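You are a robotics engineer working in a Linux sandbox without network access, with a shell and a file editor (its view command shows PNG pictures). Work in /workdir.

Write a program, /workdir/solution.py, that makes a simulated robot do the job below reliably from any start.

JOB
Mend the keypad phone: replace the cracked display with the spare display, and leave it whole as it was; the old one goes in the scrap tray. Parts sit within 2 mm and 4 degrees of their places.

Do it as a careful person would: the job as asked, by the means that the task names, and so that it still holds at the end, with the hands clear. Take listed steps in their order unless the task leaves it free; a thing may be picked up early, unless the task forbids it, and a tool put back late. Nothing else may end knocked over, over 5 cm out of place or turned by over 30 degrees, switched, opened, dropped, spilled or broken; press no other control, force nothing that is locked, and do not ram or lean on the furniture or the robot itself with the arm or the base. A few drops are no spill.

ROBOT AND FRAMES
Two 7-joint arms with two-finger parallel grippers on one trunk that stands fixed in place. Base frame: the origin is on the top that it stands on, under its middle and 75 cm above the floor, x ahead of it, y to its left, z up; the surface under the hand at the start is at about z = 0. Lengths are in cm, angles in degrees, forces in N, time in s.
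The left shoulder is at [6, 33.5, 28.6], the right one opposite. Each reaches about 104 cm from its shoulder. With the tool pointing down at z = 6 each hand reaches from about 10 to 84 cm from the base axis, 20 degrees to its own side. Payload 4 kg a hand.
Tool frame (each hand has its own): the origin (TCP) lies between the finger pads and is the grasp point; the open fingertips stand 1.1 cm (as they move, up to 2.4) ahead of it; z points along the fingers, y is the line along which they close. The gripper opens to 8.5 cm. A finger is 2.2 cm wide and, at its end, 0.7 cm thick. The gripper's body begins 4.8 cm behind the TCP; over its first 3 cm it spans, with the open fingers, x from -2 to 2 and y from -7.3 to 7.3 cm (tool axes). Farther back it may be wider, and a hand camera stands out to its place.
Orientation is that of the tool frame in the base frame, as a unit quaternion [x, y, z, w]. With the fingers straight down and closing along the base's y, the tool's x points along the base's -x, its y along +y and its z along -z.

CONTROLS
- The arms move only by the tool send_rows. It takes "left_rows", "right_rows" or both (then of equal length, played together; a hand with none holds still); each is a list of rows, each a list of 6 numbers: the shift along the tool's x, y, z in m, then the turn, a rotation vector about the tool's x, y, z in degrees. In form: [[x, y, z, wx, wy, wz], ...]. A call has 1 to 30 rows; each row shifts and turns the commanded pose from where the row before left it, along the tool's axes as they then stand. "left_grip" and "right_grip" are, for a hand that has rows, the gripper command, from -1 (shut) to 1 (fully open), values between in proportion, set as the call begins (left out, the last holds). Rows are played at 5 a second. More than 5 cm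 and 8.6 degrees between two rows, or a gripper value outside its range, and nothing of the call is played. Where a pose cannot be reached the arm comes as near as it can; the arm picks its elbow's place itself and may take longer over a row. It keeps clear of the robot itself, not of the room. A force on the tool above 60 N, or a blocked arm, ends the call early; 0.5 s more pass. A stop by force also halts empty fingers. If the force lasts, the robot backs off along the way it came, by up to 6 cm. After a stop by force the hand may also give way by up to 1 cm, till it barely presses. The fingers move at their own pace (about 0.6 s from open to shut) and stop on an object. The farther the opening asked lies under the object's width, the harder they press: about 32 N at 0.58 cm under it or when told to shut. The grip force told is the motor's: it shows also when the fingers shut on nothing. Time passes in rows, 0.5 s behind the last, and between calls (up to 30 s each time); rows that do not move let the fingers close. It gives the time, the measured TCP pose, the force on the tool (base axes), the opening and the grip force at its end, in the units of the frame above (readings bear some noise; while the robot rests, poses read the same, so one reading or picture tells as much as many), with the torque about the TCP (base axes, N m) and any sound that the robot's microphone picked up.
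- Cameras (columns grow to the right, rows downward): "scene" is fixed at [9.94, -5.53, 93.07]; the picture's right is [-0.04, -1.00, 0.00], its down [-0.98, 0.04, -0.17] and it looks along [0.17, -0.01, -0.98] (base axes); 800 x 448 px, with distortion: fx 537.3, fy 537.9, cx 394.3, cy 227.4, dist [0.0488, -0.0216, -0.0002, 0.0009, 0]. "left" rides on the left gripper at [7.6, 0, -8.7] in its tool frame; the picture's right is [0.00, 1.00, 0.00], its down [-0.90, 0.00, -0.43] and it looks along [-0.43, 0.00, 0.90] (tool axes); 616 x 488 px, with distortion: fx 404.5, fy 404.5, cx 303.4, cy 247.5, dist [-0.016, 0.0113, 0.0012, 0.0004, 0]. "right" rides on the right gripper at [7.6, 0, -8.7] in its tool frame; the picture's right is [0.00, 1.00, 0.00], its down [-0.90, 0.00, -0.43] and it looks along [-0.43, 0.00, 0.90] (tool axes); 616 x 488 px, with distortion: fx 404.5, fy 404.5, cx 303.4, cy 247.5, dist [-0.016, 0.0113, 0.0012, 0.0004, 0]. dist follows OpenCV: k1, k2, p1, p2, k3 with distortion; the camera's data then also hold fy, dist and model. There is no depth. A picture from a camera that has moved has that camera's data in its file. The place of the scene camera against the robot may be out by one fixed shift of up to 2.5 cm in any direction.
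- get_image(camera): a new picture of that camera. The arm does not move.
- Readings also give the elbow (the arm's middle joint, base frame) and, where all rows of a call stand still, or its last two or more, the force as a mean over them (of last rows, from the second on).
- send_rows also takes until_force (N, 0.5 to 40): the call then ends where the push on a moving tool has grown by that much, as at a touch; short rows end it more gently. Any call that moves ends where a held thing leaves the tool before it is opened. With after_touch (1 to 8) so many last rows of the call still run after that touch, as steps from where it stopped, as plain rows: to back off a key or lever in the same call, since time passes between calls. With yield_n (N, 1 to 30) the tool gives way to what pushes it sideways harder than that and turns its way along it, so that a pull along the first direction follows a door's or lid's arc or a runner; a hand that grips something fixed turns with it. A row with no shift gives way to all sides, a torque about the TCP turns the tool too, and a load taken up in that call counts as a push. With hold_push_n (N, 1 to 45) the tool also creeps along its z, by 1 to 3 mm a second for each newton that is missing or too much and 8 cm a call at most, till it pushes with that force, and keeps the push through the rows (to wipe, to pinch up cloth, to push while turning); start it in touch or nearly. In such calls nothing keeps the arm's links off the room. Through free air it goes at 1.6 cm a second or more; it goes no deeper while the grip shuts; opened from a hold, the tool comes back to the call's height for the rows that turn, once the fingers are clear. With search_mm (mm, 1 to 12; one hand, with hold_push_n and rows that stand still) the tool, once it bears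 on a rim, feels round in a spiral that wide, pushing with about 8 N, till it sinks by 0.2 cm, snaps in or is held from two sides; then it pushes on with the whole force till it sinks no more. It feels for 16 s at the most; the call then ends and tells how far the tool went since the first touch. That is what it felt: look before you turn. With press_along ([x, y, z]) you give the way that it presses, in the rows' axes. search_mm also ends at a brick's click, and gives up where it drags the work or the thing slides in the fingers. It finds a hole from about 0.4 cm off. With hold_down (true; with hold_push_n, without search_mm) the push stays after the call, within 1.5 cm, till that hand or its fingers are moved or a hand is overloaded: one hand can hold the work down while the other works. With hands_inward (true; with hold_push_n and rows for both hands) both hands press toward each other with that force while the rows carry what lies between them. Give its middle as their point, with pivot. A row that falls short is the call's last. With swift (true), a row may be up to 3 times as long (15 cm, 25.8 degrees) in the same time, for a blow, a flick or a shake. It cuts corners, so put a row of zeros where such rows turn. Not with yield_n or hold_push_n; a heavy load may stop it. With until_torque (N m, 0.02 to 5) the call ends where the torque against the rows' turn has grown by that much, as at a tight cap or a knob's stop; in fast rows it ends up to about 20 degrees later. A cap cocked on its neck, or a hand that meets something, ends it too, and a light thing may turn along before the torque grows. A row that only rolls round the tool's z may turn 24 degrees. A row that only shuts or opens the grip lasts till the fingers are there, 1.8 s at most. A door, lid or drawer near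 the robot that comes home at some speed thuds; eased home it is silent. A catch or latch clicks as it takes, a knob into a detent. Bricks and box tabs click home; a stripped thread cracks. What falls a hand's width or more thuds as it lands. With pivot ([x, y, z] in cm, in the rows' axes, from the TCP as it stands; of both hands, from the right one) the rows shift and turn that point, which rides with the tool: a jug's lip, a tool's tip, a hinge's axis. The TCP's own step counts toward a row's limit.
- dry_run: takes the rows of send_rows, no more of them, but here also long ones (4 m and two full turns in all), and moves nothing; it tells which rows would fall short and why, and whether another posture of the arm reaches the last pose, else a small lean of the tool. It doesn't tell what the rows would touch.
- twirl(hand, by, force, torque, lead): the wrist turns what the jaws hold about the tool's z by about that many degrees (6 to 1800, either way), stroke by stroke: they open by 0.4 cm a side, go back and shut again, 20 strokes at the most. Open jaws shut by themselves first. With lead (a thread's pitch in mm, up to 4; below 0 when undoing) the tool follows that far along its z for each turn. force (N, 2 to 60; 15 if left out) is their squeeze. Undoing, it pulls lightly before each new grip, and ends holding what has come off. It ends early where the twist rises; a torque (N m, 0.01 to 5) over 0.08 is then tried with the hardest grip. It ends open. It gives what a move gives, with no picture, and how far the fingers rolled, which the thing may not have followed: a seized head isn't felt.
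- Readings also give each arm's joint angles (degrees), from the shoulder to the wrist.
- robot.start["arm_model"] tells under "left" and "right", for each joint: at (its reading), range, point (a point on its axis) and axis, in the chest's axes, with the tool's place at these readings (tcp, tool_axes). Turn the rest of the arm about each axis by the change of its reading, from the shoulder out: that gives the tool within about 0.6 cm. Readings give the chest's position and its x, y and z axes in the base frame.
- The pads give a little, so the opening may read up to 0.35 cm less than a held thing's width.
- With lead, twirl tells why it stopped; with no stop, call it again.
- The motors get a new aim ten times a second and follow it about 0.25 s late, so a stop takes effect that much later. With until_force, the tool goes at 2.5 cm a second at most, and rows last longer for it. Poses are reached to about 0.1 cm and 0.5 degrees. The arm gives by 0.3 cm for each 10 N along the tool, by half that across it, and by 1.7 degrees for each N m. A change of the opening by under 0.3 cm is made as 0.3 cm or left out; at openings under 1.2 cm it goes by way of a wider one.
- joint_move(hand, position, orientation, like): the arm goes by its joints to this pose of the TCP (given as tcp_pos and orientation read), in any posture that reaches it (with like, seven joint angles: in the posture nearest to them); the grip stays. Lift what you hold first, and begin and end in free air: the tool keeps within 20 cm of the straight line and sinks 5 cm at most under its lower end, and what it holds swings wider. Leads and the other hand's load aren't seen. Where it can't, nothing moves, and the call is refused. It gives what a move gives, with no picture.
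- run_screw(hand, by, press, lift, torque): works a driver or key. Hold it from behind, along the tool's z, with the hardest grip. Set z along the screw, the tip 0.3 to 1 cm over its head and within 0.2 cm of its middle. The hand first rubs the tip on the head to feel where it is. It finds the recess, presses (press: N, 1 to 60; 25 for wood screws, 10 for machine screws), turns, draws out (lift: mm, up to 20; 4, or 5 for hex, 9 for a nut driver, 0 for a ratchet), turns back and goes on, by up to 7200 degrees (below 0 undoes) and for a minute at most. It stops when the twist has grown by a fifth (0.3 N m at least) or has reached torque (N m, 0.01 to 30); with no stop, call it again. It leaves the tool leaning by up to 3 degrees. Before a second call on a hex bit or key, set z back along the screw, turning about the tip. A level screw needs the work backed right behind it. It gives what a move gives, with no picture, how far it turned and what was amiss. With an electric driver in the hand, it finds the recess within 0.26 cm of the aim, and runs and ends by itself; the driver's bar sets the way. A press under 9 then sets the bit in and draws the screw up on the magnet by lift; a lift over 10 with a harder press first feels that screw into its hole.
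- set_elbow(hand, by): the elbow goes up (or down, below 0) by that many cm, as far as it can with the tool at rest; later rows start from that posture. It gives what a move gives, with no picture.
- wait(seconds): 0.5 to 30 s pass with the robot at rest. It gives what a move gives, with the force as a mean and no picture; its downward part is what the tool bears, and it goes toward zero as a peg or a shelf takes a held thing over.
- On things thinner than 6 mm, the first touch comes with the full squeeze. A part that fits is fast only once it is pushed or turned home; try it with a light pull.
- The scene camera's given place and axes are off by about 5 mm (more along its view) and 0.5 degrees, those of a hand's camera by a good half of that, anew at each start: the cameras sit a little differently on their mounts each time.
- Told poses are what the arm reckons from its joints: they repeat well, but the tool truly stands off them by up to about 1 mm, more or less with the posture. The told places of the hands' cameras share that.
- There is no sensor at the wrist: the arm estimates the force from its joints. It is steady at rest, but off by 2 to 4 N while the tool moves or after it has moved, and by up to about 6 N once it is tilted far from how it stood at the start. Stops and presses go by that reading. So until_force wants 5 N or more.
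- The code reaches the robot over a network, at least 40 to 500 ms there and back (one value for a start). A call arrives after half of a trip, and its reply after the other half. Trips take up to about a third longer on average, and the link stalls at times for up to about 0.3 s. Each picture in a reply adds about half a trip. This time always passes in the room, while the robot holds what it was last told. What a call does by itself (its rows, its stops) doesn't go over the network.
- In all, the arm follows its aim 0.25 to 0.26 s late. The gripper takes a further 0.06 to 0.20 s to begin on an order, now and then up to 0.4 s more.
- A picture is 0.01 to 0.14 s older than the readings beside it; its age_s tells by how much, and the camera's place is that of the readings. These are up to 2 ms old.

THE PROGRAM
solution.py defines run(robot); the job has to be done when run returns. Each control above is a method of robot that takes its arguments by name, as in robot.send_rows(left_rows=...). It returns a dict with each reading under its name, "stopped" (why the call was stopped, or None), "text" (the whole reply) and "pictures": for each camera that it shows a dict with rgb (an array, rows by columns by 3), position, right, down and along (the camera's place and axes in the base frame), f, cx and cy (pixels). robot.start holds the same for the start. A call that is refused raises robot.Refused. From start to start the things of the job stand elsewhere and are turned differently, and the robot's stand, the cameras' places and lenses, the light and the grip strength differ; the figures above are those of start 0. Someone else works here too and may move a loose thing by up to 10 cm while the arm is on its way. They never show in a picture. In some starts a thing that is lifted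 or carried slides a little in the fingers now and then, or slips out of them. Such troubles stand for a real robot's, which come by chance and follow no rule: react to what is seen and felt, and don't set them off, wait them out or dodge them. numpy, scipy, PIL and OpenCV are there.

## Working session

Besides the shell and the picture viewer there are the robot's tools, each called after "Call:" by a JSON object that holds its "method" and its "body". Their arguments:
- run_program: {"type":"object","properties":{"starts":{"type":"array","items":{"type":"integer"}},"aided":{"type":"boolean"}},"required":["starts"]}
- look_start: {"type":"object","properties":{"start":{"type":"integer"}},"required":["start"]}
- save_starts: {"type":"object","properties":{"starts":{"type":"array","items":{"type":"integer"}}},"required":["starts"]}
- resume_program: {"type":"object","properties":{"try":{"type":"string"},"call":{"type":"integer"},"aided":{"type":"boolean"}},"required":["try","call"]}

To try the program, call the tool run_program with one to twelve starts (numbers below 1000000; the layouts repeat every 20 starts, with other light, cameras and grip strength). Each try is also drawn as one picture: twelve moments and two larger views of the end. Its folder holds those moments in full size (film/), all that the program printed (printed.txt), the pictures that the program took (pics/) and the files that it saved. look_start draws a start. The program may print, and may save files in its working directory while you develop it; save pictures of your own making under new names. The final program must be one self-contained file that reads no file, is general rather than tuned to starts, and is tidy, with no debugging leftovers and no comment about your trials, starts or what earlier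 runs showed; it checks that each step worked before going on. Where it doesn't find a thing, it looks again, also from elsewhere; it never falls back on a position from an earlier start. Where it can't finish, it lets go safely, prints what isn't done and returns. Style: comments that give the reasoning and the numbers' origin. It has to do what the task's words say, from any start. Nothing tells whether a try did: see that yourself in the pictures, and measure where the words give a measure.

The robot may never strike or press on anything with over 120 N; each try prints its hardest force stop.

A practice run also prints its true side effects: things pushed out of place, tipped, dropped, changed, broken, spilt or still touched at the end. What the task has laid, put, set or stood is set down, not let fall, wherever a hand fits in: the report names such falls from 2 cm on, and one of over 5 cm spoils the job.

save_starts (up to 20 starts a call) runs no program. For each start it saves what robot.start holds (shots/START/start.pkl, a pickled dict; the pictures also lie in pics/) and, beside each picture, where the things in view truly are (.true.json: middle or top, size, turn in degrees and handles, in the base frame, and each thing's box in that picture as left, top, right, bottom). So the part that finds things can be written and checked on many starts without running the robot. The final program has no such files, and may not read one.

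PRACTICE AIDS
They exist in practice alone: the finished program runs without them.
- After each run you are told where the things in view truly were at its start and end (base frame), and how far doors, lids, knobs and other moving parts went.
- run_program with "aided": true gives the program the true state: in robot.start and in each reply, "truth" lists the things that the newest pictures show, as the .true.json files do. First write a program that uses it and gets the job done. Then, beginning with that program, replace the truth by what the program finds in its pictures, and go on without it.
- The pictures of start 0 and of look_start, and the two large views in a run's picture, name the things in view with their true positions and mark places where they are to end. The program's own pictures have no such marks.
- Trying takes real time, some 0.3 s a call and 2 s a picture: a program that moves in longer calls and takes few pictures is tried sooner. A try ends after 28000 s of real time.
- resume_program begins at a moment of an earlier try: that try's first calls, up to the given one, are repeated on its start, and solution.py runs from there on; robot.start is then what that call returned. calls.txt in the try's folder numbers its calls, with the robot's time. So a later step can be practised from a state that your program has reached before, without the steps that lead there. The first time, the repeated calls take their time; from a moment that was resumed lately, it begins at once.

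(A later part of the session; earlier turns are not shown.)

```bash
cd /workdir; grep -v -E 'T (spare|keypad phone|cracked)' runs/009_start0/printed.txt | cut -c1-175 | head -95
```

```text
left go [33  3 15] at [32.95  3.01 14.94] rot err [ 0.    0.   -0.11] f [ 0.8 -2.7  0.7] w 8.5 0.1 stop None t 2.1 []
left go [28  0 22] at [27.99 -0.   22.03] rot err [-0.02 -0.04 -0.11] f [-0.7  0.4  1. ] w 8.5 0.1 stop None t 3.9 []
left go [28.82 -5.11  4.17] at [28.8  -5.01  4.12] rot err [0.34 0.11 0.  ] f [ 0.5 -3.3  0.9] w 5.0 28.0 stop None t 28.6 []
left go [28.82 -5.11  5.17] at [28.86 -5.02  5.15] rot err [ 0.    0.   -0.11] f [ 0.6 -2.8 -0.3] w 4.87 19.4 stop None t 31.9 []
      >> heard: pop
probe (0, 0) hover [0.  0.4] end [0.4 0.  4.7] f [1.1 0.2 1.7] w 4.87 [] [] stopped in row 7 (
probe (0.07, 0) hover [0. 0.] end [0.3 0.1 4.9] f [ 0.7 -1.6  3. ] w 4.87 [] [] stopped in row 6 (
probe (-0.07, 0) hover [-0.5 -0.1] end [-0.4 -0.4  4.9] f [ 1.9 -1.   2.3] w 4.87 [] [] stopped in row 6 (
probe (0, 0.07) hover [-0.3  0.5] end [0.1 0.  4.7] f [ 0.  -0.3  1.9] w 4.87 [] [] stopped in row 7 (
probe (0, -0.07) hover [-0.1 -1.6] end [-0.3 -1.6  9.2] f [ 0.5 -1.6  0.2] w 4.87 [] [] stopped in row 5 (
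probe (0.14, 0) hover [1.3 0.2] end [ 1.2 -0.1  4.8] f [-0.5 -2.2  0.3] w 4.87 [] [] stopped in row 6 (
probe (-0.14, 0) hover [-0.8 -0.4] end [-0.7 -0.2  4.9] f [ 0.6 -1.9  3.8] w 4.87 [] [] stopped in row 7 (
probe (0, 0.14) hover [-0.7  0.7] end [-0.2  0.6  5. ] f [ 0.8 -1.5  1. ] w 4.87 [] [] stopped in row 6 (
probe (0, -0.14) hover [-0.2 -2.1] end [-0.3 -1.3  9.1] f [-0.8 -3.5  3.6] w 4.93 [] [] stopped in row 6 (
probe (0.22, 0) hover [ 2.8 -0.1] end [ 2.9 -0.6  5.9] f [ 1.6 -2.1  1.1] w 4.87 [] [] stopped in row 6 (
probe (-0.22, 0) hover [-2.2 -0.6] end [-2.1 -0.2  6.2] f [ 2.1 -0.5  2.3] w 4.87 [] [] stopped in row 4 (
probe (0, 0.22) hover [0.2 2. ] end [0.2 1.2 6.2] f [ 0.9 -4.8  0.6] w 4.87 [] [] stopped in row 7 (
probe (0, -0.22) hover [-0.1 -2.9] end [ 0.  -2.8  8.9] f [0.2 0.  2.8] w 4.87 [] [] stopped in row 6 (
left go [28.76 -5.31  7.31] at [28.8  -5.23  7.31] rot err [ 0.11 -0.23 -0.11] f [-0.4 -0.1 -0.1] w 4.87 19.6 stop None t 113.3 []
      T keypad [26.2, -5.0, 2.3] -90.0 0 [2.0, 2.7]
      T display bezel [31.3, -5.0, 2.2] -90.0 0 [2.0, 2.4]
      T phone cover [28.8, -5.2, 5.1] -90.0 1 [4.6, 5.6]
    t: 114.9
left go [35.  20.5  2.3] at [35.1  20.43  3.23] rot err [ 0.11 -0.    0.11] f [ 1.5 -0.6  1.7] w 4.38 0.1 stop stopped in row 7 (left hand): the force on the tool changed by a
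    t: 121.0
      T keypad [26.2, -5.0, 2.3] -90.0 0 [2.0, 2.7]
      T display bezel [31.3, -5.0, 2.2] -90.0 0 [2.0, 2.4]
      T phone cover [30.5, 2.1, 0.4] -90.0 0 [0.0, 0.8]
left go [26.42 -5.18  4.31] at [26.21 -4.99  4.57] rot err [-0.34 -0.11 -0.34] f [-0.2 -0.3  5.2] w 3.92 13.7 stop None t 169.1 []
left go [26.42 -5.18  5.31] at [26.22 -5.01  5.31] rot err [-0.23 -0.11 -0.34] f [ 0.6 -1.   0.3] w 3.74 6.4 stop None t 172.5 []
probe (0, 0) hover [0.  1.2] end [0.2 0.3 0.7] f [-0.2 -2.8  1.3] w 3.74 [] [] stopped in row 10 
probe (0.07, 0) hover [0.8 0. ] end [ 1.  -0.4  1.5] f [ 0.3 -0.8  1.1] w 3.74 [] [] stopped in row 9 (
probe (-0.07, 0) hover [-0.5  0.4] end [-0.5  0.6  0.8] f [-0.4 -1.3 -0.1] w 3.74 [] [] stopped in row 10 
probe (0, 0.07) hover [0.6 0.7] end [0.1 0.2 1.5] f [ 1.1 -1.2  2.7] w 3.74 [] [] stopped in row 8 (
probe (0, -0.07) hover [-0.7 -0.8] end [-0.1 -1.1  1.5] f [ 0.6 -1.5  2.6] w 3.74 [] [] stopped in row 9 (
probe (0.14, 0) hover [ 1.7 -1. ] end [ 1.5 -0.6  3.8] f [ 0.5 -1.4  0.4] w 3.74 [] [] stopped in row 7 (
probe (-0.14, 0) hover [-1.2 -0.1] end [-0.9 -0.3  1.1] f [ 0.  -0.7  1.4] w 3.74 [] [] stopped in row 9 (
probe (0, 0.14) hover [0.1 1.4] end [-0.2  1.7  1.4] f [0.2 0.3 2.2] w 3.74 [] [] stopped in row 8 (
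probe (0, -0.14) hover [ 0.  -1.6] end [ 0.6 -1.7  1.6] f [ 0.4 -2.1  0.8] w 3.74 [] [] stopped in row 8 (
probe (0.22, 0) hover [2.3 0.9] end [1.8 0.4 4.2] f [-0.6 -0.9  1.5] w 3.74 [] [] stopped in row 5 (
probe (-0.22, 0) hover [-2.6 -1.1] end [-2.1 -0.9  1.6] f [0.3 0.  2.3] w 3.74 [] [] stopped in row 7 (
probe (0, 0.22) hover [0.  1.9] end [0.  2.  1.3] f [ 0.6 -0.8  2.3] w 3.74 [] [] stopped in row 9 (
probe (0, -0.22) hover [-0.3 -2.2] end [-0.4 -2.5  1.3] f [ 0.8 -1.5  0.8] w 3.74 [] [] stopped in row 8 (
left go [26.37 -5.38  7.  ] at [26.21 -5.21  6.99] rot err [-0.11 -0.23 -0.34] f [ 0.1 -0.2  0.8] w 3.74 6.6 stop None t 257.2 []
      T keypad [26.3, -5.2, 4.7] -90.0 0 [4.3, 5.1]
      T display bezel [31.2, -5.0, 2.2] -90.0 0 [2.0, 2.4]
      T phone cover [30.5, 2.1, 0.4] -90.0 0 [0.0, 0.8]
left go [25.5 20.   1.6] at [25.46 20.17  2.96] rot err [-0.11 -0.11 -0.34] f [ 0.3 -0.7  2.8] w 3.74 6.2 stop stopped in row 5 (left hand): the force on the tool changed by a
    t: 263.7
      T keypad [25.5, 20.2, 0.7] -90.0 0 [0.3, 1.1]
      T display bezel [31.2, -5.0, 2.2] -90.0 0 [2.0, 2.4]
      T phone cover [30.5, 2.1, 0.4] -90.0 0 [0.0, 0.8]
left go [ 16.56 -15.21   5.14] at [ 42.51 -11.68   8.93] rot err [-7.4  15.63 40.89] f [-0.2 -2.   2.4] w 3.71 0.2 stop None t 310.3 []
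left go [ 16.56 -15.21   6.14] at [ 42.73 -11.46   9.85] rot err [-7.4  15.51 40.89] f [ 0.5  0.1 -0.1] w 3.71 0.0 stop None t 313.7 []
probe (0, 0) hover [-0.4 -1.6] end [-3.3 -4.7 -5.5] f [ 0.7 -1.1  1.2] w 3.71 [] [] 
probe (0.07, 0) hover [0.6 1.2] end [-2.1 -1.6 -7.2] f [ 0.9 -0.9  2.3] w 3.71 [] [] 
probe (-0.07, 0) hover [ 0.  -1.9] end [-2.8 -3.9 -6.1] f [ 0.  -0.5  2.1] w 3.71 [] [] 
probe (0, 0.07) hover [0.1 0.3] end [-2.3 -1.6 -6.6] f [-0.1  0.   1.6] w 3.71 [] [] 
probe (0, -0.07) hover [ 1.7 -1.7] end [-1.3 -4.  -5.8] f [ 0.5 -0.6  1.9] w 3.71 [] [] 
probe (0.14, 0) hover [1.  0.8] end [-2.1 -2.2 -6.8] f [ 1.5 -1.4  0.2] w 3.71 [] [] 
probe (-0.14, 0) hover [-1.3 -1.6] end [-3.7 -4.4 -5.7] f [-1.4 -0.1  0.5] w 3.71 [] [] 
probe (0, 0.14) hover [0.2 3.1] end [-2.2  0.2 -6.9] f [ 0.8 -1.2  1.3] w 3.71 [] [] 
probe (0, -0.14) hover [ 2.7 -2.6] end [ 0.3 -6.1 -5.2] f [ 0.6 -1.7  1.1] w 3.71 [] [] 
probe (0.22, 0) hover [1.4 1.5] end [-1.7 -1.7 -6.5] f [ 0.3 -2.3  2.5] w 3.71 [] [] 
probe (-0.22, 0) hover [-2.8 -2.2] end [-5.2 -4.7 -5.3] f [ 0.  -2.8  0.6] w 3.71 [] [] 
probe (0, 0.22) hover [-0.2  5.2] end [-3.4  2.8 -8. ] f [1.3 0.2 2.3] w 3.71 [] [] 
probe (0, -0.22) hover [ 3.8 -5.8] end [ 0.7 -7.4 -4.6] f [ 1.  -0.9  1.4] w 3.71 [] [] 
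left go [ 16.25 -15.87   6.97] at [ 43.08 -12.01  10.7 ] rot err [-7.4  15.51 40.89] f [ 1.1 -1.   1.4] w 3.71 0.1 stop None t 414.6 []
      T keypad [25.5, 20.2, 0.7] -90.0 0 [0.3, 1.1]
      T display bezel [31.2, -5.0, 2.2] -90.0 0 [2.0, 2.4]
      T phone cover [30.5, 2.1, 0.4] -90.0 0 [0.0, 0.8]
left go [35.  12.5  2.4] at [37.44 20.65  3.  ] rot err [-6.58 16.21 40.88] f [0.4 0.3 5.9] w 3.57 0.2 stop stopped in row 2 (left hand): the held thing left the tool; the com
    t: 420.8
      T keypad [25.5, 20.2, 0.7] -90.0 0 [0.3, 1.1]
      T display bezel [31.2, -5.0, 2.2] -90.0 0 [2.0, 2.4]
      T phone cover [30.5, 2.1, 0.4] -90.0 0 [0.0, 0.8]
left go [31.55 -5.15  4.55] at [31.57 -5.1   4.79] rot err [-0.34 -0.23 -0.11] f [ 2.2 -1.2  7.1] w 3.04 0.0 stop None t 484.7 []
left go [31.55 -5.15  5.55] at [31.56 -5.02  5.47] rot err [-0.23 -0.11 -0.11] f [-0.3 -2.2  1.7] w 3.04 0.0 stop None t 488.0 []
probe (0, 0) hover [-0.1  0.1] end [0.1 0.3 0.2] f [-0.5  0.1  1.8] w 3.04 [] [] stopped in row 10 
probe (0.07, 0) hover [1.4 0.4] end [ 0.9 -0.2  0.2] f [ 0.4 -1.2  3.2] w 3.04 [] [] stopped in row 11 
probe (-0.07, 0) hover [-1.1  0.7] end [-1.   0.3  0.1] f [1.  0.3 4.1] w 3.04 [] [] stopped in row 10 
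probe (0, 0.07) hover [0.3 0.5] end [-0.1  0.   0.4] f [ 1.4 -2.   2.3] w 3.04 [] [] stopped in row 11 
probe (0, -0.07) hover [-0.4 -0.5] end [-0.2 -0.8  0.3] f [ 1.7 -0.6  2. ] w 3.04 [] [] stopped in row 10 
probe (0.14, 0) hover [0.5 0.1] end [ 1.3 -0.1  0.1] f [ 2.1 -0.2  2.5] w 3.04 [] [] stopped in row 9 (
probe (-0.14, 0) hover [-1.3  1. ] end [-0.6  0.3  0.2] f [-0.3  0.   1.7] w 3.04 [] [] stopped in row 9 (
probe (0, 0.14) hover [0.4 1.5] end [0.3 1.1 0.2] f [ 0.7 -0.3  3.3] w 3.04 [] [] stopped in row 9 (
probe (0, -0.14) hover [-0.2 -1.3] end [ 0.2 -1.6  0.3] f [ 1.  -1.   2.5] w 3.04 [] [] stopped in row 10 
probe (0.22, 0) hover [2.  0.2] end [ 2.1 -0.2  0.4] f [-0.3  0.6  1.4] w 3.04 [] [] stopped in row 9 (
probe (-0.22, 0) hover [-2.3  0.4] end [-2.1  0.2  0.1] f [-0.8 -2.5  3. ] w 3.04 [] [] stopped in row 9 (
probe (0, 0.22) hover [0.1 2.3] end [-0.2  2.2  0.1] f [ 1.2 -0.8  2. ] w 3.04 [] [] stopped in row 12 
probe (0, -0.22) hover [-0.5 -2.2] end [-0.2 -1.7  0.4] f [1.6 0.  2.9] w 3.04 [] [] stopped in row 9 (
left go [31.56 -5.46  7.13] at [31.57 -5.27  7.1 ] rot err [-0.23 -0.11 -0.23] f [ 0.2 -0.9 -0.2] w 3.04 0.0 stop None t 576.3 []
      T keypad [25.5, 20.2, 0.7] -90.0 0 [0.3, 1.1]
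      T display bezel [31.2, -5.0, 2.2] -90.0 0 [2.0, 2.4]
      T phone cover [30.5, 2.1, 0.4] -90.0 0 [0.0, 0.8]
```

```bash
cd /workdir; cat > dev/sh.py <<'EOF'
import sys,pickle,numpy as np
from PIL import Image, ImageDraw
def sheet(ims,cols,sc,out,labels=None):
    ims=[Image.fromarray(np.ascontiguousarray(i)) for i in ims]
    ims=[i.resize((int(i.width*sc),int(i.height*sc)),Image.LANCZOS) for i in ims]
    w=max(i.width for i in ims);h=max(i.height for i in ims)
    W=Image.new('RGB',(w*cols,h*((len(ims)+cols-1)//cols)))
    for k,i in enumerate(ims):
        if labels: ImageDraw.Draw(i).text((3,3),str(labels[k]),fill=(255,255,0))
        W.paste(i,((k%cols)*w,(k//cols)*h))
    W.save(out)
if __name__=='__main__':
    S=pickle.load(open(sys.argv[1],'rb'))
    if len(sys.argv)==2:
        for i,s in enumerate(S): print(i,s['tag'],s['tcp'],s['w'])
    else:
        idx=eval(sys.argv[4]); crop=eval(sys.argv[5]) if len(sys.argv)>5 else (0,0,9999,9999)
        sheet([S[i]['pic']['rgb'][crop[1]:crop[3],crop[0]:crop[2]] for i in idx],int(sys.argv[2]),float(sys.argv[3]),'/tmp/a.png',[f"{i} {S[i]['tag']}" for i in idx])
EOF
python3 dev/sh.py runs/009_start0/shots.pkl | head -50;  python3 dev/sh.py runs/009_start0/shots.pkl 3 1.6 '[8,9,10,25,26,27]' '(120,100,490,470)'
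```

```text
0 survey [27.99 -0.   22.03] 8.5
1 whole [30.36 -4.98  6.11] 8.5
2 whole [30.29 -4.99  9.14] 8.5
3 whole [32.48 -5.02  5.59] 8.5
4 whole [29.74 -6.14  6.06] 8.5
5 whole [29.77 -3.85  6.09] 8.5
6 whole [30.15 -4.99  6.02] 8.5
7 cover_above [28.87 -4.94  6.9 ] 6.23
8 cover_around [28.8  -5.01  4.09] 6.23
9 cover_gripped [28.8  -5.01  4.12] 5.0
10 cover_lifted [28.86 -5.02  5.15] 4.87
11 held [32.36  9.45  7.35] 4.38
12 cover_mat [36.44 20.57  5.37] 8.5
13 cover_mat [36.45 20.54  8.44] 8.5
14 cover_mat [38.58 20.54  4.89] 8.5
15 cover_mat [35.86 19.44  5.34] 8.5
16 cover_mat [35.9  21.71  5.41] 8.5
17 cover_mat [36.38 20.56  5.36] 8.5
18 open1 [30.17 -4.9   6.17] 8.5
19 open1 [30.12 -4.82  9.19] 8.5
20 open1 [32.26 -4.88  5.67] 8.5
21 open1 [29.53 -6.03  6.17] 8.5
22 open1 [29.55 -3.74  6.17] 8.5
23 open1 [30.   -4.87  6.14] 8.5
24 keypad_above [26.01 -4.81  7.04] 5.42
25 keypad_around [26.18 -4.95  4.37] 5.42
26 keypad_gripped [26.21 -4.99  4.57] 3.92
27 keypad_lifted [26.22 -5.01  5.31] 3.74
28 held [25.44 20.21  6.87] 3.74
29 keypad_mat [27.01 20.09  4.47] 8.5
30 keypad_mat [27.08 20.03  7.53] 8.5
31 keypad_mat [29.09 20.05  4.05] 8.5
32 keypad_mat [26.47 18.86  4.5 ] 8.5
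33 keypad_mat [26.4  21.18  4.5 ] 8.5
34 keypad_mat [26.52 21.    4.53] 8.5
35 open2 [45.93  4.81  5.54] 8.5
36 open2 [46.51  5.46  8.59] 8.5
37 open2 [47.35  6.06  4.56] 8.5
38 open2 [46.29  3.62  5.82] 8.5
39 open2 [44.72  5.33  5.71] 8.5
40 open2 [45.79  4.76  5.65] 8.5
41 bezel_above [46.89  5.76  6.11] 5.53
42 bezel_around [ 42.53 -11.66   8.91] 5.53
43 bezel_gripped [ 42.51 -11.68   8.93] 3.71
44 bezel_lifted [ 42.73 -11.46   9.85] 3.71
45 held [37.77 21.05  4.61] 3.71
46 bezel_mat [36.59 12.5   4.91] 8.5
47 bezel_mat [36.54 12.52  8.  ] 8.5
48 bezel_mat [38.64 12.49  4.48] 8.5
49 bezel_mat [35.94 11.34  4.95] 8.5
```

View /tmp/a.png

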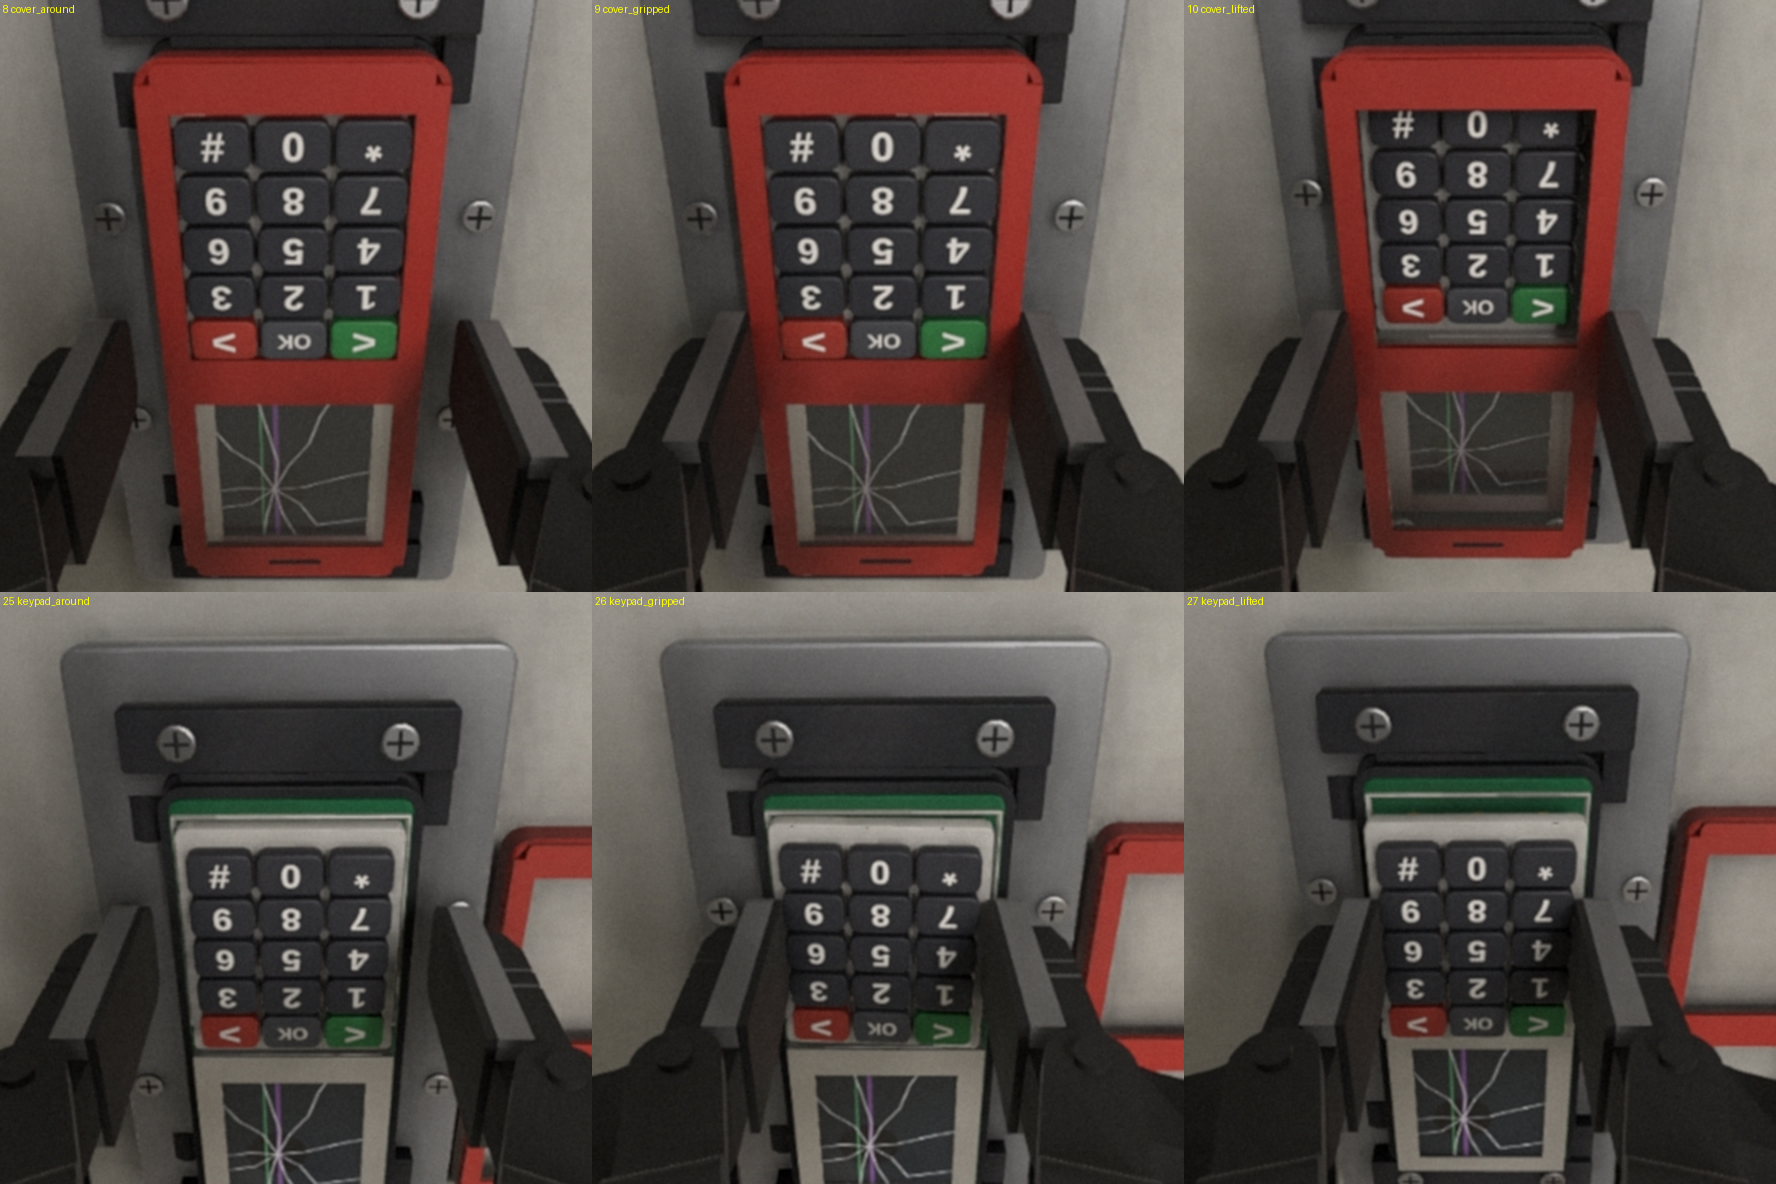

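```bash
cd /workdir; cat > dev/lib1.py <<'EOF'
import numpy as np, cv2, pickle
from scipy.spatial.transform import Rotation as Rot
def down(yaw=0.0, pitch=0.0):
    R0=np.array([[-1,0,0],[0,1,0],[0,0,-1.]])
    return Rot.from_euler('z',yaw,degrees=True).as_matrix()@Rot.from_euler('y',-pitch,degrees=True).as_matrix()@R0
def g(w): return w/8.5*2-1
def reach(w): return float(np.interp(w,[0,2,3.6,4.2,5,6,7,8.5],[2.44,2.44,2.32,2.25,2.11,1.92,1.66,1.1]))
def snd(o): return [l for l in o['text'].split('\n') if l.startswith('heard')]
def extra(o): return [l for l in o['text'].split('\n') if not l.startswith(('left_','right_','t:','chest','left joints','right joints'))]
class Arm:
    def __init__(s,robot,hand):
        s.r=robot; s.h=hand; s.take(robot.start)
    def take(s,o):
        s.o=o; s.p=np.array(o[s.h+'_tcp_pos'],float); s.R=Rot.from_quat(o[s.h+'_orientation']).as_matrix()
        s.f=np.array(o[s.h+'_ft_force']); s.w=o[s.h+'_grip_width']; s.ff=o[s.h+'_finger_force']
        return o
    def rows(s,p,R,step=4.0,turn=8.0):
        d=np.asarray(p,float)-s.p; rv=Rot.from_matrix(s.R.T@R).as_rotvec()
        n=max(1,int(np.ceil(np.linalg.norm(d)/step-1e-6)),int(np.ceil(np.degrees(np.linalg.norm(rv))/turn)))
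        out=[];Rc=s.R.copy()
        for i in range(n):
            out.append([float(x) for x in list(Rc.T@d/n/100)+list(np.degrees(rv)/n)])
            Rc=Rc@Rot.from_rotvec(rv/n).as_matrix()
        return out
    def go(s,p,R=None,grip=None,step=4.0,still=0,say=False,**kw):
        R=s.R if R is None else R
        rows=s.rows(p,R,step)+[[0]*6]*still
        for i in range(0,len(rows),30):
            a={s.h+'_rows':rows[i:i+30]}
            if grip is not None: a[s.h+'_grip']=float(grip)
            s.take(s.r.send_rows(**a,**kw))
            if s.o['stopped']: break
        far=np.linalg.norm(s.p-p)>0.5 and not kw
        if say or far: print(s.h,'go',np.round(p,2),'at',s.p,'rot err',np.round(np.degrees(Rot.from_matrix(s.R@R.T).as_rotvec()),1),'f',s.f,'w',s.w,s.ff,'t',s.o['t'],extra(s.o),s.o[s.h+'_joint angles'] if far else '')
        return s.o
    def by(s,d,**kw): return s.go(s.p+np.array(d,float),**kw)
    def grip(s,w,n=1):
        return s.take(s.r.send_rows(**{s.h+'_rows':[[0]*6]*n,s.h+'_grip':g(w)}))
def T(o,name):
    t=o['truth']; t=t['things'] if isinstance(t,dict) else t
    for x in t:
        if x['name']==name: return x
def ts(o,name):
    x=T(o,name)
    return 'unseen' if x is None else f"{x['centre']} {x['yaw']} tilt {x['tilt']}"
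SHOTS=[]
def shot(A,tag):
    o=A.r.get_image(camera=A.h); p=o['pictures'][A.h]
    SHOTS.append(dict(tag=tag,pic=p,tcp=A.p.copy(),R=A.R.copy(),w=A.w,truth=o.get('truth'),hand=A.h))
    return o
def dump(): pickle.dump(SHOTS,open('shots.pkl','wb'))
EOF
cat > dev/e9.py <<'EOF'
def run(robot):
    L=Arm(robot,'left'); D=down()
    L.go([30,0,18],D); L.go([28.8,-5,9],D); o=shot(L,'x')
    c=np.array(T(o,'phone cover')['centre'])
    for sq,zt in [(0.3,1.85),(0.5,1.85),(0.7,1.85),(0.5,2.0),(0.7,2.0),(5,1.85)]:
        P=np.array([c[0],c[1],zt+reach(5)])
        L.go(P+[0,0,1.5],D,grip=g(6)); L.go(P+[0,0,.3],D); L.go(P,D)
        L.grip(5-sq); P=L.p.copy(); w0,f0=L.w,L.ff
        o=L.by([0,0,1.5],step=.15); print('sq',sq,'ztip',round(P[2]-reach(5),2),'w',w0,f0,'lift',L.w,L.ff,extra(o),'inhand',round(L.p[2]-P[2]-(T(o,'phone cover')['centre'][2]-c[2]),2))
        o=L.by([0,8,0],step=2); o=L.by([0,-8,0],step=2); print('    carried',L.w,L.ff,extra(o),'inhand',round(L.p[2]-P[2]-(T(o,'phone cover')['centre'][2]-c[2]),2),ts(o,'phone cover'))
        if L.ff<2: return
        L.go(P+[0,0,.9],D);L.go(P+[0,0,.7],D); e=L.p-P
        o=L.by([0,0,-1.6],step=.1,until_force=8); print('    down from',np.round(e*10,1),'to',np.round((L.p-P)*10,1),L.f,snd(o),ts(o,'phone cover'))
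        if not snd(o):
            o=L.by([0,0,-1.0],step=.1,until_force=20); print('    push',np.round((L.p-P)*10,1),L.f,snd(o),ts(o,'phone cover'))
        o=L.grip(6); o=L.by([0,0,2]); print('    left',ts(o,'phone cover'),ts(o,'keypad phone'))
EOF
cat dev/lib1.py dev/e9.py > solution.py
```

```text
(no output)
```

Call:
{"method": "run_program", "body": {"starts": [0,1,2,3], "aided": true}}

```text
start 0: the program ran to its end; ended at 84 s after 49 calls; force stops 0; side effects: none; picture: runs/010_start0/film.png
truly, at the start (base frame, cm): spare display middle [26.5, 11.3, 1.3], turned -86.0 degrees; keypad middle [26.2, -5.0, 2.3], turned -90.0 degrees; display bezel middle [31.3, -5.0, 2.2], turned -90.0 degrees; phone cover middle [28.8, -5.0, 2.2], turned -90.0 degrees; cracked display middle [31.5, -5.0, 2.2], turned -90.0 degrees; scrap top [27.6, -21.6, 0.4], turned -90.0 degrees; leaflet middle [57.3, -4.9, 13.3], turned -97.0 degrees; scrap tray middle [27.6, -21.6, 1.1], turned -90.0 degrees; parts mat middle [31.6, 16.2, 0.6], turned -86.0 degrees; keypad phone middle [28.8, -5.0, 1.5], turned -90.0 degrees
truly, at the end (base frame, cm): spare display middle [26.5, 11.3, 1.3], turned -86.0 degrees; keypad middle [26.2, -5.0, 2.3], turned -90.0 degrees; display bezel middle [31.2, -5.0, 2.2], turned -90.0 degrees; phone cover middle [28.8, -5.0, 2.2], turned -90.0 degrees; cracked display middle [31.5, -4.9, 2.2], turned -90.0 degrees; scrap top [27.6, -21.6, 0.4], turned -90.0 degrees; keypad phone middle [28.8, -5.0, 1.5], turned -90.0 degrees; scrap tray middle [27.6, -21.6, 1.1], turned -90.0 degrees; parts mat middle [31.6, 16.2, 0.6], turned -86.0 degrees; leaflet middle [57.3, -4.9, 13.3], turned -97.0 degrees
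sq 0.3 ztip 1.94 w 5.0 12.0 lift 5.0 11.4 ['heard: pop'] inhand -0.05
    carried 5.0 12.5 [] inhand 0.0 [28.8, -5.0, 3.6] -90.0 tilt 0
    down from [ 0.5 -0.3  6.7] to [ 0.4 -0.7  1.2] [ 0.6 -1.   2. ] [] [28.9, -5.1, 2.4] -90.0 tilt 0
    push [ 0.9 -0.7 -2.8] [-0.1  1.5 14.1] [] [28.9, -5.1, 2.3] -90.0 tilt 0
left go [28.9  -5.08  5.78] at [28.85 -5.02  5.13] rot err [-0.6 -0.1  0.1] f [ 0.3 -2.1 -0.6] w 6.05 0.0 t 26.6 [] [38.7, 42.6, -30.7, 105.7, 32.7, 40.3, 91.5]
    left [28.9, -5.1, 2.4] -90.0 tilt 0 [28.8, -5.1, 1.5] -90.0 tilt 0
sq 0.5 ztip 1.83 w 5.0 19.4 lift 5.0 19.3 [] inhand -0.15
    carried 5.0 19.1 [] inhand -0.2 [28.8, -5.0, 3.9] -90.0 tilt 0
    down from [ 0.9 -0.2  7.4] to [ 0.5 -0.1 -0.1] [-0.5 -1.7  1.6] [] [28.9, -4.9, 2.4] -90.0 tilt 0
    push [ 0.7 -0.7 -1.2] [-2.7  0.  19.4] [] [28.9, -5.0, 2.3] -90.0 tilt 0
left go [28.87 -4.99  5.85] at [28.85 -4.93  4.93] rot err [-0.1 -0.   0. ] f [-0.4 -1.2  1. ] w 5.98 0.1 t 49.8 [] [37.8, 43.4, -31.9, 105.4, 33.4, 41.0, 91.3]
    left [28.9, -5.0, 2.3] -90.0 tilt 0 [28.8, -5.0, 1.5] -90.0 tilt 0
sq 0.7 ztip 1.84 w 5.0 31.0 lift 5.0 31.2 [] inhand -0.14
    carried 5.0 31.1 [] inhand -0.15 [28.8, -5.0, 3.8] -90.0 tilt 0
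    down from [0.3 0.7 6.3] to [ 0.3  0.  -0.2] [-0.8 -1.1  1.6] [] [28.9, -5.0, 2.4] -90.0 tilt 1
    push [-0.1 -0.2 -1. ] [ 0.1 -0.4  1.1] ['heard: snap'] [28.8, -5.0, 2.3] -90.0 tilt 0
    left [28.8, -5.0, 2.2] -90.0 tilt 0 [28.8, -5.0, 1.5] -90.0 tilt 0
sq 0.5 ztip 2.04 w 5.0 18.5 lift 4.3 0.1 ['stopped in row 10 (left hand): the held thing left the tool; the commanded pose is now the measured one'] inhand 1.37
    carried 4.65 0.0 [] inhand 1.36 [28.8, -5.0, 2.2] -90.0 tilt 0

start 1: the program ran to its end; ended at 71 s after 49 calls; force stops 0; side effects: none; picture: runs/010_start1/film.png
truly, at the start (base frame, cm): spare display middle [21.8, 12.2, 1.3], turned -85.0 degrees; keypad middle [26.2, -5.0, 2.3], turned -90.0 degrees; display bezel middle [31.3, -5.0, 2.2], turned -90.0 degrees; phone cover middle [28.8, -5.0, 2.2], turned -90.0 degrees; cracked display middle [31.5, -5.0, 2.2], turned -90.0 degrees; scrap top [25.2, -22.2, 0.4], turned -66.0 degrees; leaflet middle [55.9, -4.3, 13.3], turned -85.0 degrees; parts mat middle [26.9, 17.1, 0.6], turned -85.0 degrees; keypad phone middle [28.8, -5.0, 1.5], turned -90.0 degrees; scrap tray middle [25.2, -22.2, 1.1], turned -66.0 degrees
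truly, at the end (base frame, cm): spare display middle [21.8, 12.2, 1.3], turned -85.0 degrees; keypad middle [26.2, -5.0, 2.3], turned -90.0 degrees; display bezel middle [31.2, -5.0, 2.2], turned -90.0 degrees; phone cover middle [28.8, -5.0, 2.2], turned -90.0 degrees; cracked display middle [31.5, -5.0, 2.2], turned -90.0 degrees; scrap top [25.2, -22.2, 0.4], turned -66.0 degrees; keypad phone middle [28.8, -5.0, 1.5], turned -90.0 degrees; scrap tray middle [25.2, -22.2, 1.1], turned -66.0 degrees; parts mat middle [26.9, 17.1, 0.6], turned -85.0 degrees; leaflet middle [55.9, -4.3, 13.3], turned -85.0 degrees
sq 0.3 ztip 1.86 w 5.0 13.2 lift 5.0 12.5 ['heard: pop'] inhand -0.09
    carried 5.0 12.4 [] inhand -0.01 [28.8, -5.0, 3.8] -90.0 tilt 0
    down from [-0.2  0.3  7.2] to [0.4 0.1 0.9] [-1.8  0.3  1.2] [] [28.8, -5.0, 2.4] -90.0 tilt 0
    push [ 0.4 -0.7 -1.9] [-3.3  1.  16.5] [] [28.8, -5.0, 2.3] -90.0 tilt 0
left go [28.84 -5.03  5.77] at [28.82 -4.96  5.1 ] rot err [-0.1 -0.  -0. ] f [-1.7 -1.  -0.2] w 6.04 0.2 t 22.7 [] [48.3, 39.7, -15.9, 105.8, 17.2, 37.0, 105.5]
    left [28.8, -5.0, 2.3] -90.0 tilt 0 [28.8, -5.0, 1.5] -90.0 tilt 0
sq 0.5 ztip 1.87 w 5.0 22.3 lift 5.0 22.9 [] inhand -0.19
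    carried 5.0 22.7 [] inhand -0.14 [28.7, -5.0, 3.8] -90.0 tilt 0
    down from [-0.1 -0.5  7.2] to [ 0.2 -0.7 -0.1] [-1.8  1.5  1.9] [] [28.8, -5.1, 2.4] -90.0 tilt 0
    push [ 0.7 -0.8 -0.8] [-4.1  6.1 20.2] [] [28.9, -5.1, 2.3] -90.0 tilt 1
left go [28.94 -5.12  5.95] at [28.88 -5.09  4.95] rot err [0. 0. 0.] f [-1.1 -0.9  0.2] w 6.0 0.0 t 42.1 [] [47.3, 39.9, -16.9, 105.9, 18.0, 36.4, 105.1]
    left [28.8, -5.1, 2.4] -90.0 tilt 0 [28.8, -5.1, 1.6] -90.0 tilt 0
sq 0.7 ztip 1.83 w 5.0 33.6 lift 5.0 32.5 [] inhand -0.1
    carried 5.0 33.4 [] inhand -0.19 [28.8, -5.0, 3.9] -90.0 tilt 0
    down from [-0.4  0.   7. ] to [ 0.1 -0.3  0. ] [-1.8 -0.4  1.8] [] [28.8, -5.0, 2.4] -90.0 tilt 0
    push [ 0.1 -0.5 -0.8] [-0.9 -1.1 -1.1] ['heard: snap'] [28.8, -5.0, 2.2] -90.0 tilt 0
    left [28.8, -5.0, 2.2] -90.0 tilt 0 [28.8, -5.0, 1.5] -90.0 tilt 0
sq 0.5 ztip 2.03 w 5.0 19.2 lift 4.32 0.1 ['stopped in row 10 (left hand): the held thing left the tool; the commanded pose is now the measured one'] inhand 1.48
    carried 4.64 0.1 [] inhand 1.5 [28.8, -5.0, 2.2] -90.0 tilt 0

start 2: the program ran to its end; ended at 118 s after 81 calls; force stops 0; side effects: none; picture: runs/010_start2/film.png
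truly, at the start (base frame, cm): spare display middle [33.1, 9.1, 1.3], turned -69.0 degrees; keypad middle [26.2, -5.0, 2.3], turned -90.0 degrees; display bezel middle [31.3, -5.0, 2.2], turned -90.0 degrees; phone cover middle [28.8, -5.0, 2.2], turned -90.0 degrees; cracked display middle [31.5, -5.0, 2.2], turned -90.0 degrees; scrap top [23.1, -17.0, 0.4], turned -87.0 degrees; leaflet middle [60.5, -11.3, 13.3], turned -91.0 degrees; parts mat middle [36.6, 15.3, 0.6], turned -69.0 degrees; keypad phone middle [28.8, -5.0, 1.5], turned -90.0 degrees
truly, at the end (base frame, cm): spare display middle [33.1, 9.1, 1.3], turned -69.0 degrees; keypad middle [26.3, -5.0, 2.3], turned -90.0 degrees; display bezel middle [31.3, -5.0, 2.2], turned -90.0 degrees; phone cover middle [28.8, -5.0, 2.2], turned -90.0 degrees; cracked display middle [31.5, -4.9, 2.2], turned -90.0 degrees; scrap top [23.1, -17.0, 0.4], turned -87.0 degrees; keypad phone middle [28.8, -5.0, 1.5], turned -90.0 degrees; scrap tray middle [23.1, -17.0, 1.1], turned -87.0 degrees; parts mat middle [36.6, 15.3, 0.6], turned -69.0 degrees; leaflet middle [60.5, -11.3, 13.3], turned -91.0 degrees
18.5, 105.9, 19.8, 36.9, 103.3]
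    left [28.8, -5.0, 2.3] -90.0 tilt 0 [28.8, -5.0, 1.5] -90.0 tilt 0
sq 0.5 ztip 1.86 w 5.0 19.0 lift 5.0 19.4 [] inhand -0.22
    carried 5.0 19.1 [] inhand -0.21 [28.8, -4.9, 3.9] -90.0 tilt 1
    down from [ 0.1 -0.1  7.1] to [ 0.3 -0.6 -0.3] [-0.4 -0.1  1.5] [] [28.8, -5.0, 2.4] -90.0 tilt 1
    push [ 1.  -0.9 -1.8] [-1.9  2.1 18.8] [] [28.9, -5.0, 2.3] -90.0 tilt 0
left go [28.89 -5.04  5.81] at [28.85 -4.93  4.9 ] rot err [0. 0. 0.] f [ 0.4 -1.6 -0.5] w 5.99 0.1 t 42.5 [] [46.0, 40.3, -19.0, 106.0, 20.5, 36.9, 102.8]
    left [28.9, -5.0, 2.3] -90.0 tilt 0 [28.8, -5.0, 1.5] -90.0 tilt 0
sq 0.7 ztip 1.88 w 5.0 27.3 lift 5.0 28.0 [] inhand -0.14
    carried 5.0 27.8 [] inhand -0.1 [28.8, -5.0, 3.7] -90.0 tilt 0
    down from [-0.4 -0.3  7.4] to [ 0.2 -0.5 -0.1] [-0.2  0.7  0.8] [] [28.9, -5.0, 2.3] -90.0 tilt 0
    push [-0.3 -0.1 -1. ] [ 0.2  0.2 -1.3] ['heard: snap'] [28.8, -5.0, 2.3] -90.0 tilt 0
    left [28.8, -5.0, 2.2] -90.0 tilt 0 [28.8, -5.0, 1.5] -90.0 tilt 0
sq 0.5 ztip 2.03 w 5.0 17.1 lift 5.0 17.8 ['heard: pop'] inhand 0.0
    carried 5.0 17.6 [] inhand -0.03 [28.8, -5.0, 3.7] -90.0 tilt 0
    down from [0.4 0.6 6.9] to [0.3 0.1 1.2] [-0.8  0.4  1.8] [] [28.9, -5.0, 2.4] -90.0 tilt 1
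    push [ 0.6 -0.3 -0.5] [-3.2  2.5 17.7] [] [28.9, -5.0, 2.3] -90.0 tilt 0
left go [28.89 -5.04  6.1 ] at [28.85 -5.01  5.21] rot err [0. 0. 0.] f [ 0.2 -0.1  0.1] w 6.03 0.0 t 81.1 [] [45.5, 40.0, -20.0, 106.1, 21.8, 37.2, 101.4]
    left [28.9, -5.0, 2.3] -90.0 tilt 0 [28.8, -5.0, 1.5] -90.0 tilt 0
sq 0.7 ztip 2.02 w 5.0 28.4 lift 5.0 28.3 [] inhand -0.04
    carried 5.0 28.2 [] inhand 0.0 [28.8, -5.0, 3.6] -90.0 tilt 2
    down from [-0.8  0.8  7.2] to [-0.1  0.1  1.5] [-0.5 -0.9  1.1] [] [28.9, -5.0, 2.4] -90.0 tilt 1
    push [-0.1 -0.1 -0.7] [-1.7  1.7 16.7] ['heard: snap'] [28.8, -5.0, 2.2] -90.0 tilt 0
left go [28.77 -5.01  6.06] at [28.78 -4.98  5.27] rot err [-0.1  0.  -0. ] f [-0.7 -0.6 -1. ] w 5.99 0.1 t 99.6 [] [45.1, 40.2, -20.6, 105.8, 22.1, 37.8, 101.3]
    left [28.8, -5.0, 2.2] -90.0 tilt 0 [28.8, -5.0, 1.5] -90.0 tilt 0
sq 5 ztip 1.95 w 5.0 28.7 lift 5.0 28.8 ['heard: pop'] inhand 0.05
    carried 5.0 28.9 [] inhand -0.01 [28.8, -5.0, 3.6] -90.0 tilt 0
    down from [-0.7  0.4  6.8] to [0.  0.3 1.2] [-0.9  0.3  0.9] [] [28.8, -4.9, 2.3] -90.0 tilt 0
    push [0.1 0.  0.1] [-0.4 -0.2 -1.2] ['heard: snap'] [28.8, -5.0, 2.2] -90.0 tilt 0
    left [28.8, -5.0, 2.2] -90.0 tilt 0 [28.8, -5.0, 1.5] -90.0 tilt 0

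start 3: the program ran to its end; ended at 15 s after 10 calls; force stops 0; side effects: none; picture: runs/010_start3/film.png
truly, at the start (base frame, cm): spare display middle [24.4, 11.6, 1.3], turned -93.0 degrees; keypad middle [26.2, -5.0, 2.3], turned -90.0 degrees; display bezel middle [31.3, -5.0, 2.2], turned -90.0 degrees; phone cover middle [28.8, -5.0, 2.2], turned -90.0 degrees; cracked display middle [31.5, -5.0, 2.2], turned -90.0 degrees; scrap top [17.2, -18.3, 0.4], turned -65.0 degrees; leaflet middle [55.1, -7.4, 13.3], turned -90.0 degrees; parts mat middle [30.1, 15.8, 0.6], turned -93.0 degrees; keypad phone middle [28.8, -5.0, 1.5], turned -90.0 degrees
truly, at the end (base frame, cm): spare display middle [24.4, 11.6, 1.3], turned -93.0 degrees; keypad middle [26.2, -5.1, 2.4], turned -90.0 degrees; display bezel middle [31.2, -5.1, 2.2], turned -90.0 degrees; phone cover middle [28.8, -4.1, 2.6], turned -90.0 degrees; cracked display middle [31.5, -5.1, 2.2], turned -90.0 degrees; scrap top [17.2, -18.3, 0.4], turned -65.0 degrees; keypad phone middle [28.8, -5.1, 1.5], turned -90.0 degrees; scrap tray middle [17.2, -18.3, 1.1], turned -65.0 degrees; parts mat middle [30.1, 15.8, 0.6], turned -93.0 degrees; leaflet middle [55.1, -7.4, 13.3], turned -90.0 degrees
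sq 0.3 ztip 1.89 w 5.02 9.4 lift 5.02 9.8 ['heard: pop'] inhand -0.01
    carried 4.65 0.0 ['stopped in row 4 (left hand): the held thing left the tool; the commanded pose is now the measured one'] inhand 1.06 [28.8, -4.1, 2.6] -90.0 tilt 14
```

```bash
cd /workdir; cat > dev/e10.py <<'EOF'
def steps(L,dz,n,name,P,c,stop=True):
    for i in range(n):
        o=L.take(L.r.send_rows(left_rows=[[0,0,-dz/100,0,0,0]])); x=T(o,name); ph=T(o,'keypad phone')
        print('     z',round((L.p[2]-P[2])*10,1),'fz',L.f[2],'w',L.w,L.ff,x['centre'][2] if x else None,x['tilt'] if x else None,ph['centre'][2] if ph else None,snd(o))
        if (snd(o) and stop) or o['stopped'] or L.f[2]>38: break
def run(robot):
    L=Arm(robot,'left'); D=down()
    L.go([30,0,18],D); L.go([28.8,-5,9],D); o=shot(L,'x')
    c=np.array(T(o,'phone cover')['centre'])
    L.go([c[0]+.5,c[1],5.5],D,grip=g(4.2)); L.by([0,0,-1.5],step=.1,until_force=5); print('cover top',L.p[2]-reach(4.2),L.f); L.by([0,0,1])
    for zt in [2.1,2.0,1.9]:
        P=np.array([c[0],c[1],zt+reach(5)])
        L.go(P+[0,0,1.5],D,grip=g(6)); L.go(P+[0,0,.3],D); L.go(P,D)
        L.grip(4.2); P=L.p.copy(); print('ztip',P[2]-reach(5))
        steps(L,.12,14,'phone cover',P,c)
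        L.go(P+[0,0,.3],D)
        steps(L,-.12,14,'phone cover',P,c)
        o=L.grip(6); o=L.by([0,0,2]); print('    left',ts(o,'phone cover'),ts(o,'keypad phone'))
EOF
cat dev/lib1.py dev/e10.py > solution.py
```

```text
(no output)
```

Call:
{"method": "run_program", "body": {"starts": [1], "aided": true}}

```text
start 1: the program ran to its end; ended at 69 s after 73 calls; force stops 0; side effects: none; picture: runs/011_start1/film.png
truly, at the start (base frame, cm): spare display middle [21.8, 12.2, 1.3], turned -85.0 degrees; keypad middle [26.2, -5.0, 2.3], turned -90.0 degrees; display bezel middle [31.3, -5.0, 2.2], turned -90.0 degrees; phone cover middle [28.8, -5.0, 2.2], turned -90.0 degrees; cracked display middle [31.5, -5.0, 2.2], turned -90.0 degrees; scrap top [25.2, -22.2, 0.4], turned -66.0 degrees; leaflet middle [55.9, -4.3, 13.3], turned -85.0 degrees; parts mat middle [26.9, 17.1, 0.6], turned -85.0 degrees; keypad phone middle [28.8, -5.0, 1.5], turned -90.0 degrees; scrap tray middle [25.2, -22.2, 1.1], turned -66.0 degrees
truly, at the end (base frame, cm): spare display middle [21.8, 12.2, 1.3], turned -85.0 degrees; keypad middle [26.2, -4.9, 2.3], turned -90.0 degrees; display bezel middle [31.3, -5.0, 2.2], turned -90.0 degrees; phone cover middle [28.8, -5.0, 2.2], turned -90.0 degrees; cracked display middle [31.5, -4.9, 2.2], turned -90.0 degrees; scrap top [25.2, -22.2, 0.4], turned -66.0 degrees; keypad phone middle [28.8, -5.0, 1.5], turned -90.0 degrees; scrap tray middle [25.2, -22.2, 1.1], turned -66.0 degrees; parts mat middle [26.9, 17.1, 0.6], turned -85.0 degrees; leaflet middle [55.9, -4.3, 13.3], turned -85.0 degrees
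9 fz 6.9 w 5.0 33.4 2.3 0 1.5 []
     z 0.9 fz 8.7 w 5.0 33.2 2.3 0 1.5 []
     z 0.8 fz 10.9 w 5.0 33.3 2.3 0 1.5 []
     z 0.7 fz 14.4 w 5.0 33.2 2.3 0 1.5 []
     z 0.7 fz 16.7 w 5.0 32.9 2.3 0 1.5 []
     z 0.6 fz 18.9 w 5.0 33.3 2.3 0 1.5 []
     z -0.5 fz 19.7 w 5.0 33.4 2.2 0 1.5 ['heard: snap']
left go [28.78 -4.98  6.25] at [28.85 -4.98  5.35] rot err [ 0.1  0.6 -0. ] f [ 0.4 -0.7 -0.7] w 6.0 0.1 t 26.4 [] [47.9, 39.5, -15.9, 105.5, 16.3, 37.4, 106.7]
    left [28.8, -5.0, 2.2] -90.0 tilt 0 [28.8, -5.0, 1.5] -90.0 tilt 0
ztip 2.0500000000000003
     z 0.5 fz -1.6 w 5.0 33.5 2.3 0 1.6 []
     z 0.5 fz -3.2 w 5.0 33.5 2.3 0 1.6 []
     z 0.3 fz -8.7 w 5.0 33.2 2.3 0 1.6 []
     z 0.3 fz -12.4 w 5.0 33.3 2.3 0 1.6 []
     z 0.3 fz -15.6 w 5.0 33.0 2.3 0 1.6 []
     z 0.3 fz -18.3 w 5.0 32.3 2.3 0 1.6 []
     z 6.7 fz -1.2 w 5.0 32.8 2.9 0 1.5 ['heard: pop']
     z 3.3 fz 1.0 w 5.0 33.3 2.6 1 1.5 []
     z 1.8 fz 0.5 w 5.0 33.4 2.4 0 1.5 []
     z 1.3 fz 1.9 w 5.0 33.1 2.4 0 1.5 []
     z 1.2 fz 3.2 w 5.0 33.4 2.3 0 1.5 []
     z 1.1 fz 7.5 w 5.0 33.3 2.3 0 1.5 []
     z 1.0 fz 9.6 w 5.0 33.5 2.3 0 1.5 []
     z 1.0 fz 11.8 w 5.0 33.7 2.3 0 1.5 []
     z 0.9 fz 14.0 w 5.0 33.2 2.3 0 1.5 []
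     z 0.9 fz 16.2 w 5.0 32.7 2.3 0 1.5 []
     z 0.8 fz 18.1 w 5.0 33.8 2.3 0 1.5 []
     z 0.5 fz 20.1 w 5.0 33.7 2.3 0 1.5 []
     z -1.0 fz 21.0 w 5.0 33.6 2.2 0 1.5 ['heard: snap']
left go [28.81 -5.02  6.06] at [28.89 -4.95  5.18] rot err [-0.1  0.   0.1] f [-2.  -0.9 -1. ] w 6.0 0.1 t 50.6 [] [48.0, 39.5, -16.0, 105.9, 17.3, 36.8, 105.5]
    left [28.8, -5.0, 2.2] -90.0 tilt 0 [28.8, -5.0, 1.5] -90.0 tilt 0
ztip 1.87
     z 0.4 fz -2.7 w 5.0 33.5 2.3 0 1.6 []
     z 0.4 fz -6.9 w 5.0 33.5 2.3 0 1.6 []
     z 0.4 fz -10.0 w 5.0 33.2 2.3 0 1.6 []
     z 0.4 fz -13.4 w 5.0 32.9 2.3 0 1.6 []
     z 0.5 fz -16.5 w 5.0 33.4 2.3 0 1.6 []
     z 6.3 fz -0.8 w 5.0 32.9 2.9 0 1.5 ['heard: pop']
     z 2.7 fz 0.6 w 5.0 33.2 2.5 0 1.5 []
     z 2.5 fz 1.8 w 5.0 33.1 2.5 0 1.5 []
     z 2.3 fz 4.3 w 5.0 33.3 2.5 0 1.5 []
     z 2.2 fz 6.2 w 5.0 33.5 2.5 0 1.5 []
     z 1.8 fz 8.3 w 5.0 32.9 2.4 0 1.5 []
     z 1.7 fz 10.5 w 5.0 33.4 2.4 0 1.5 []
     z 1.6 fz 12.4 w 5.0 33.6 2.4 0 1.5 []
     z -0.4 fz 10.2 w 5.0 33.3 2.2 0 1.5 ['heard: snap']
left go [28.85 -4.95  5.93] at [28.85 -4.83  5.4 ] rot err [ 0.1  0.5 -0.1] f [-1.1  0.3 -0.4] w 6.0 0.0 t 69.3 [] [47.4, 39.5, -16.9, 105.6, 17.6, 37.7, 105.4]
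    left [28.8, -5.0, 2.2] -90.0 tilt 0 [28.8, -5.0, 1.5] -90.0 tilt 0
```

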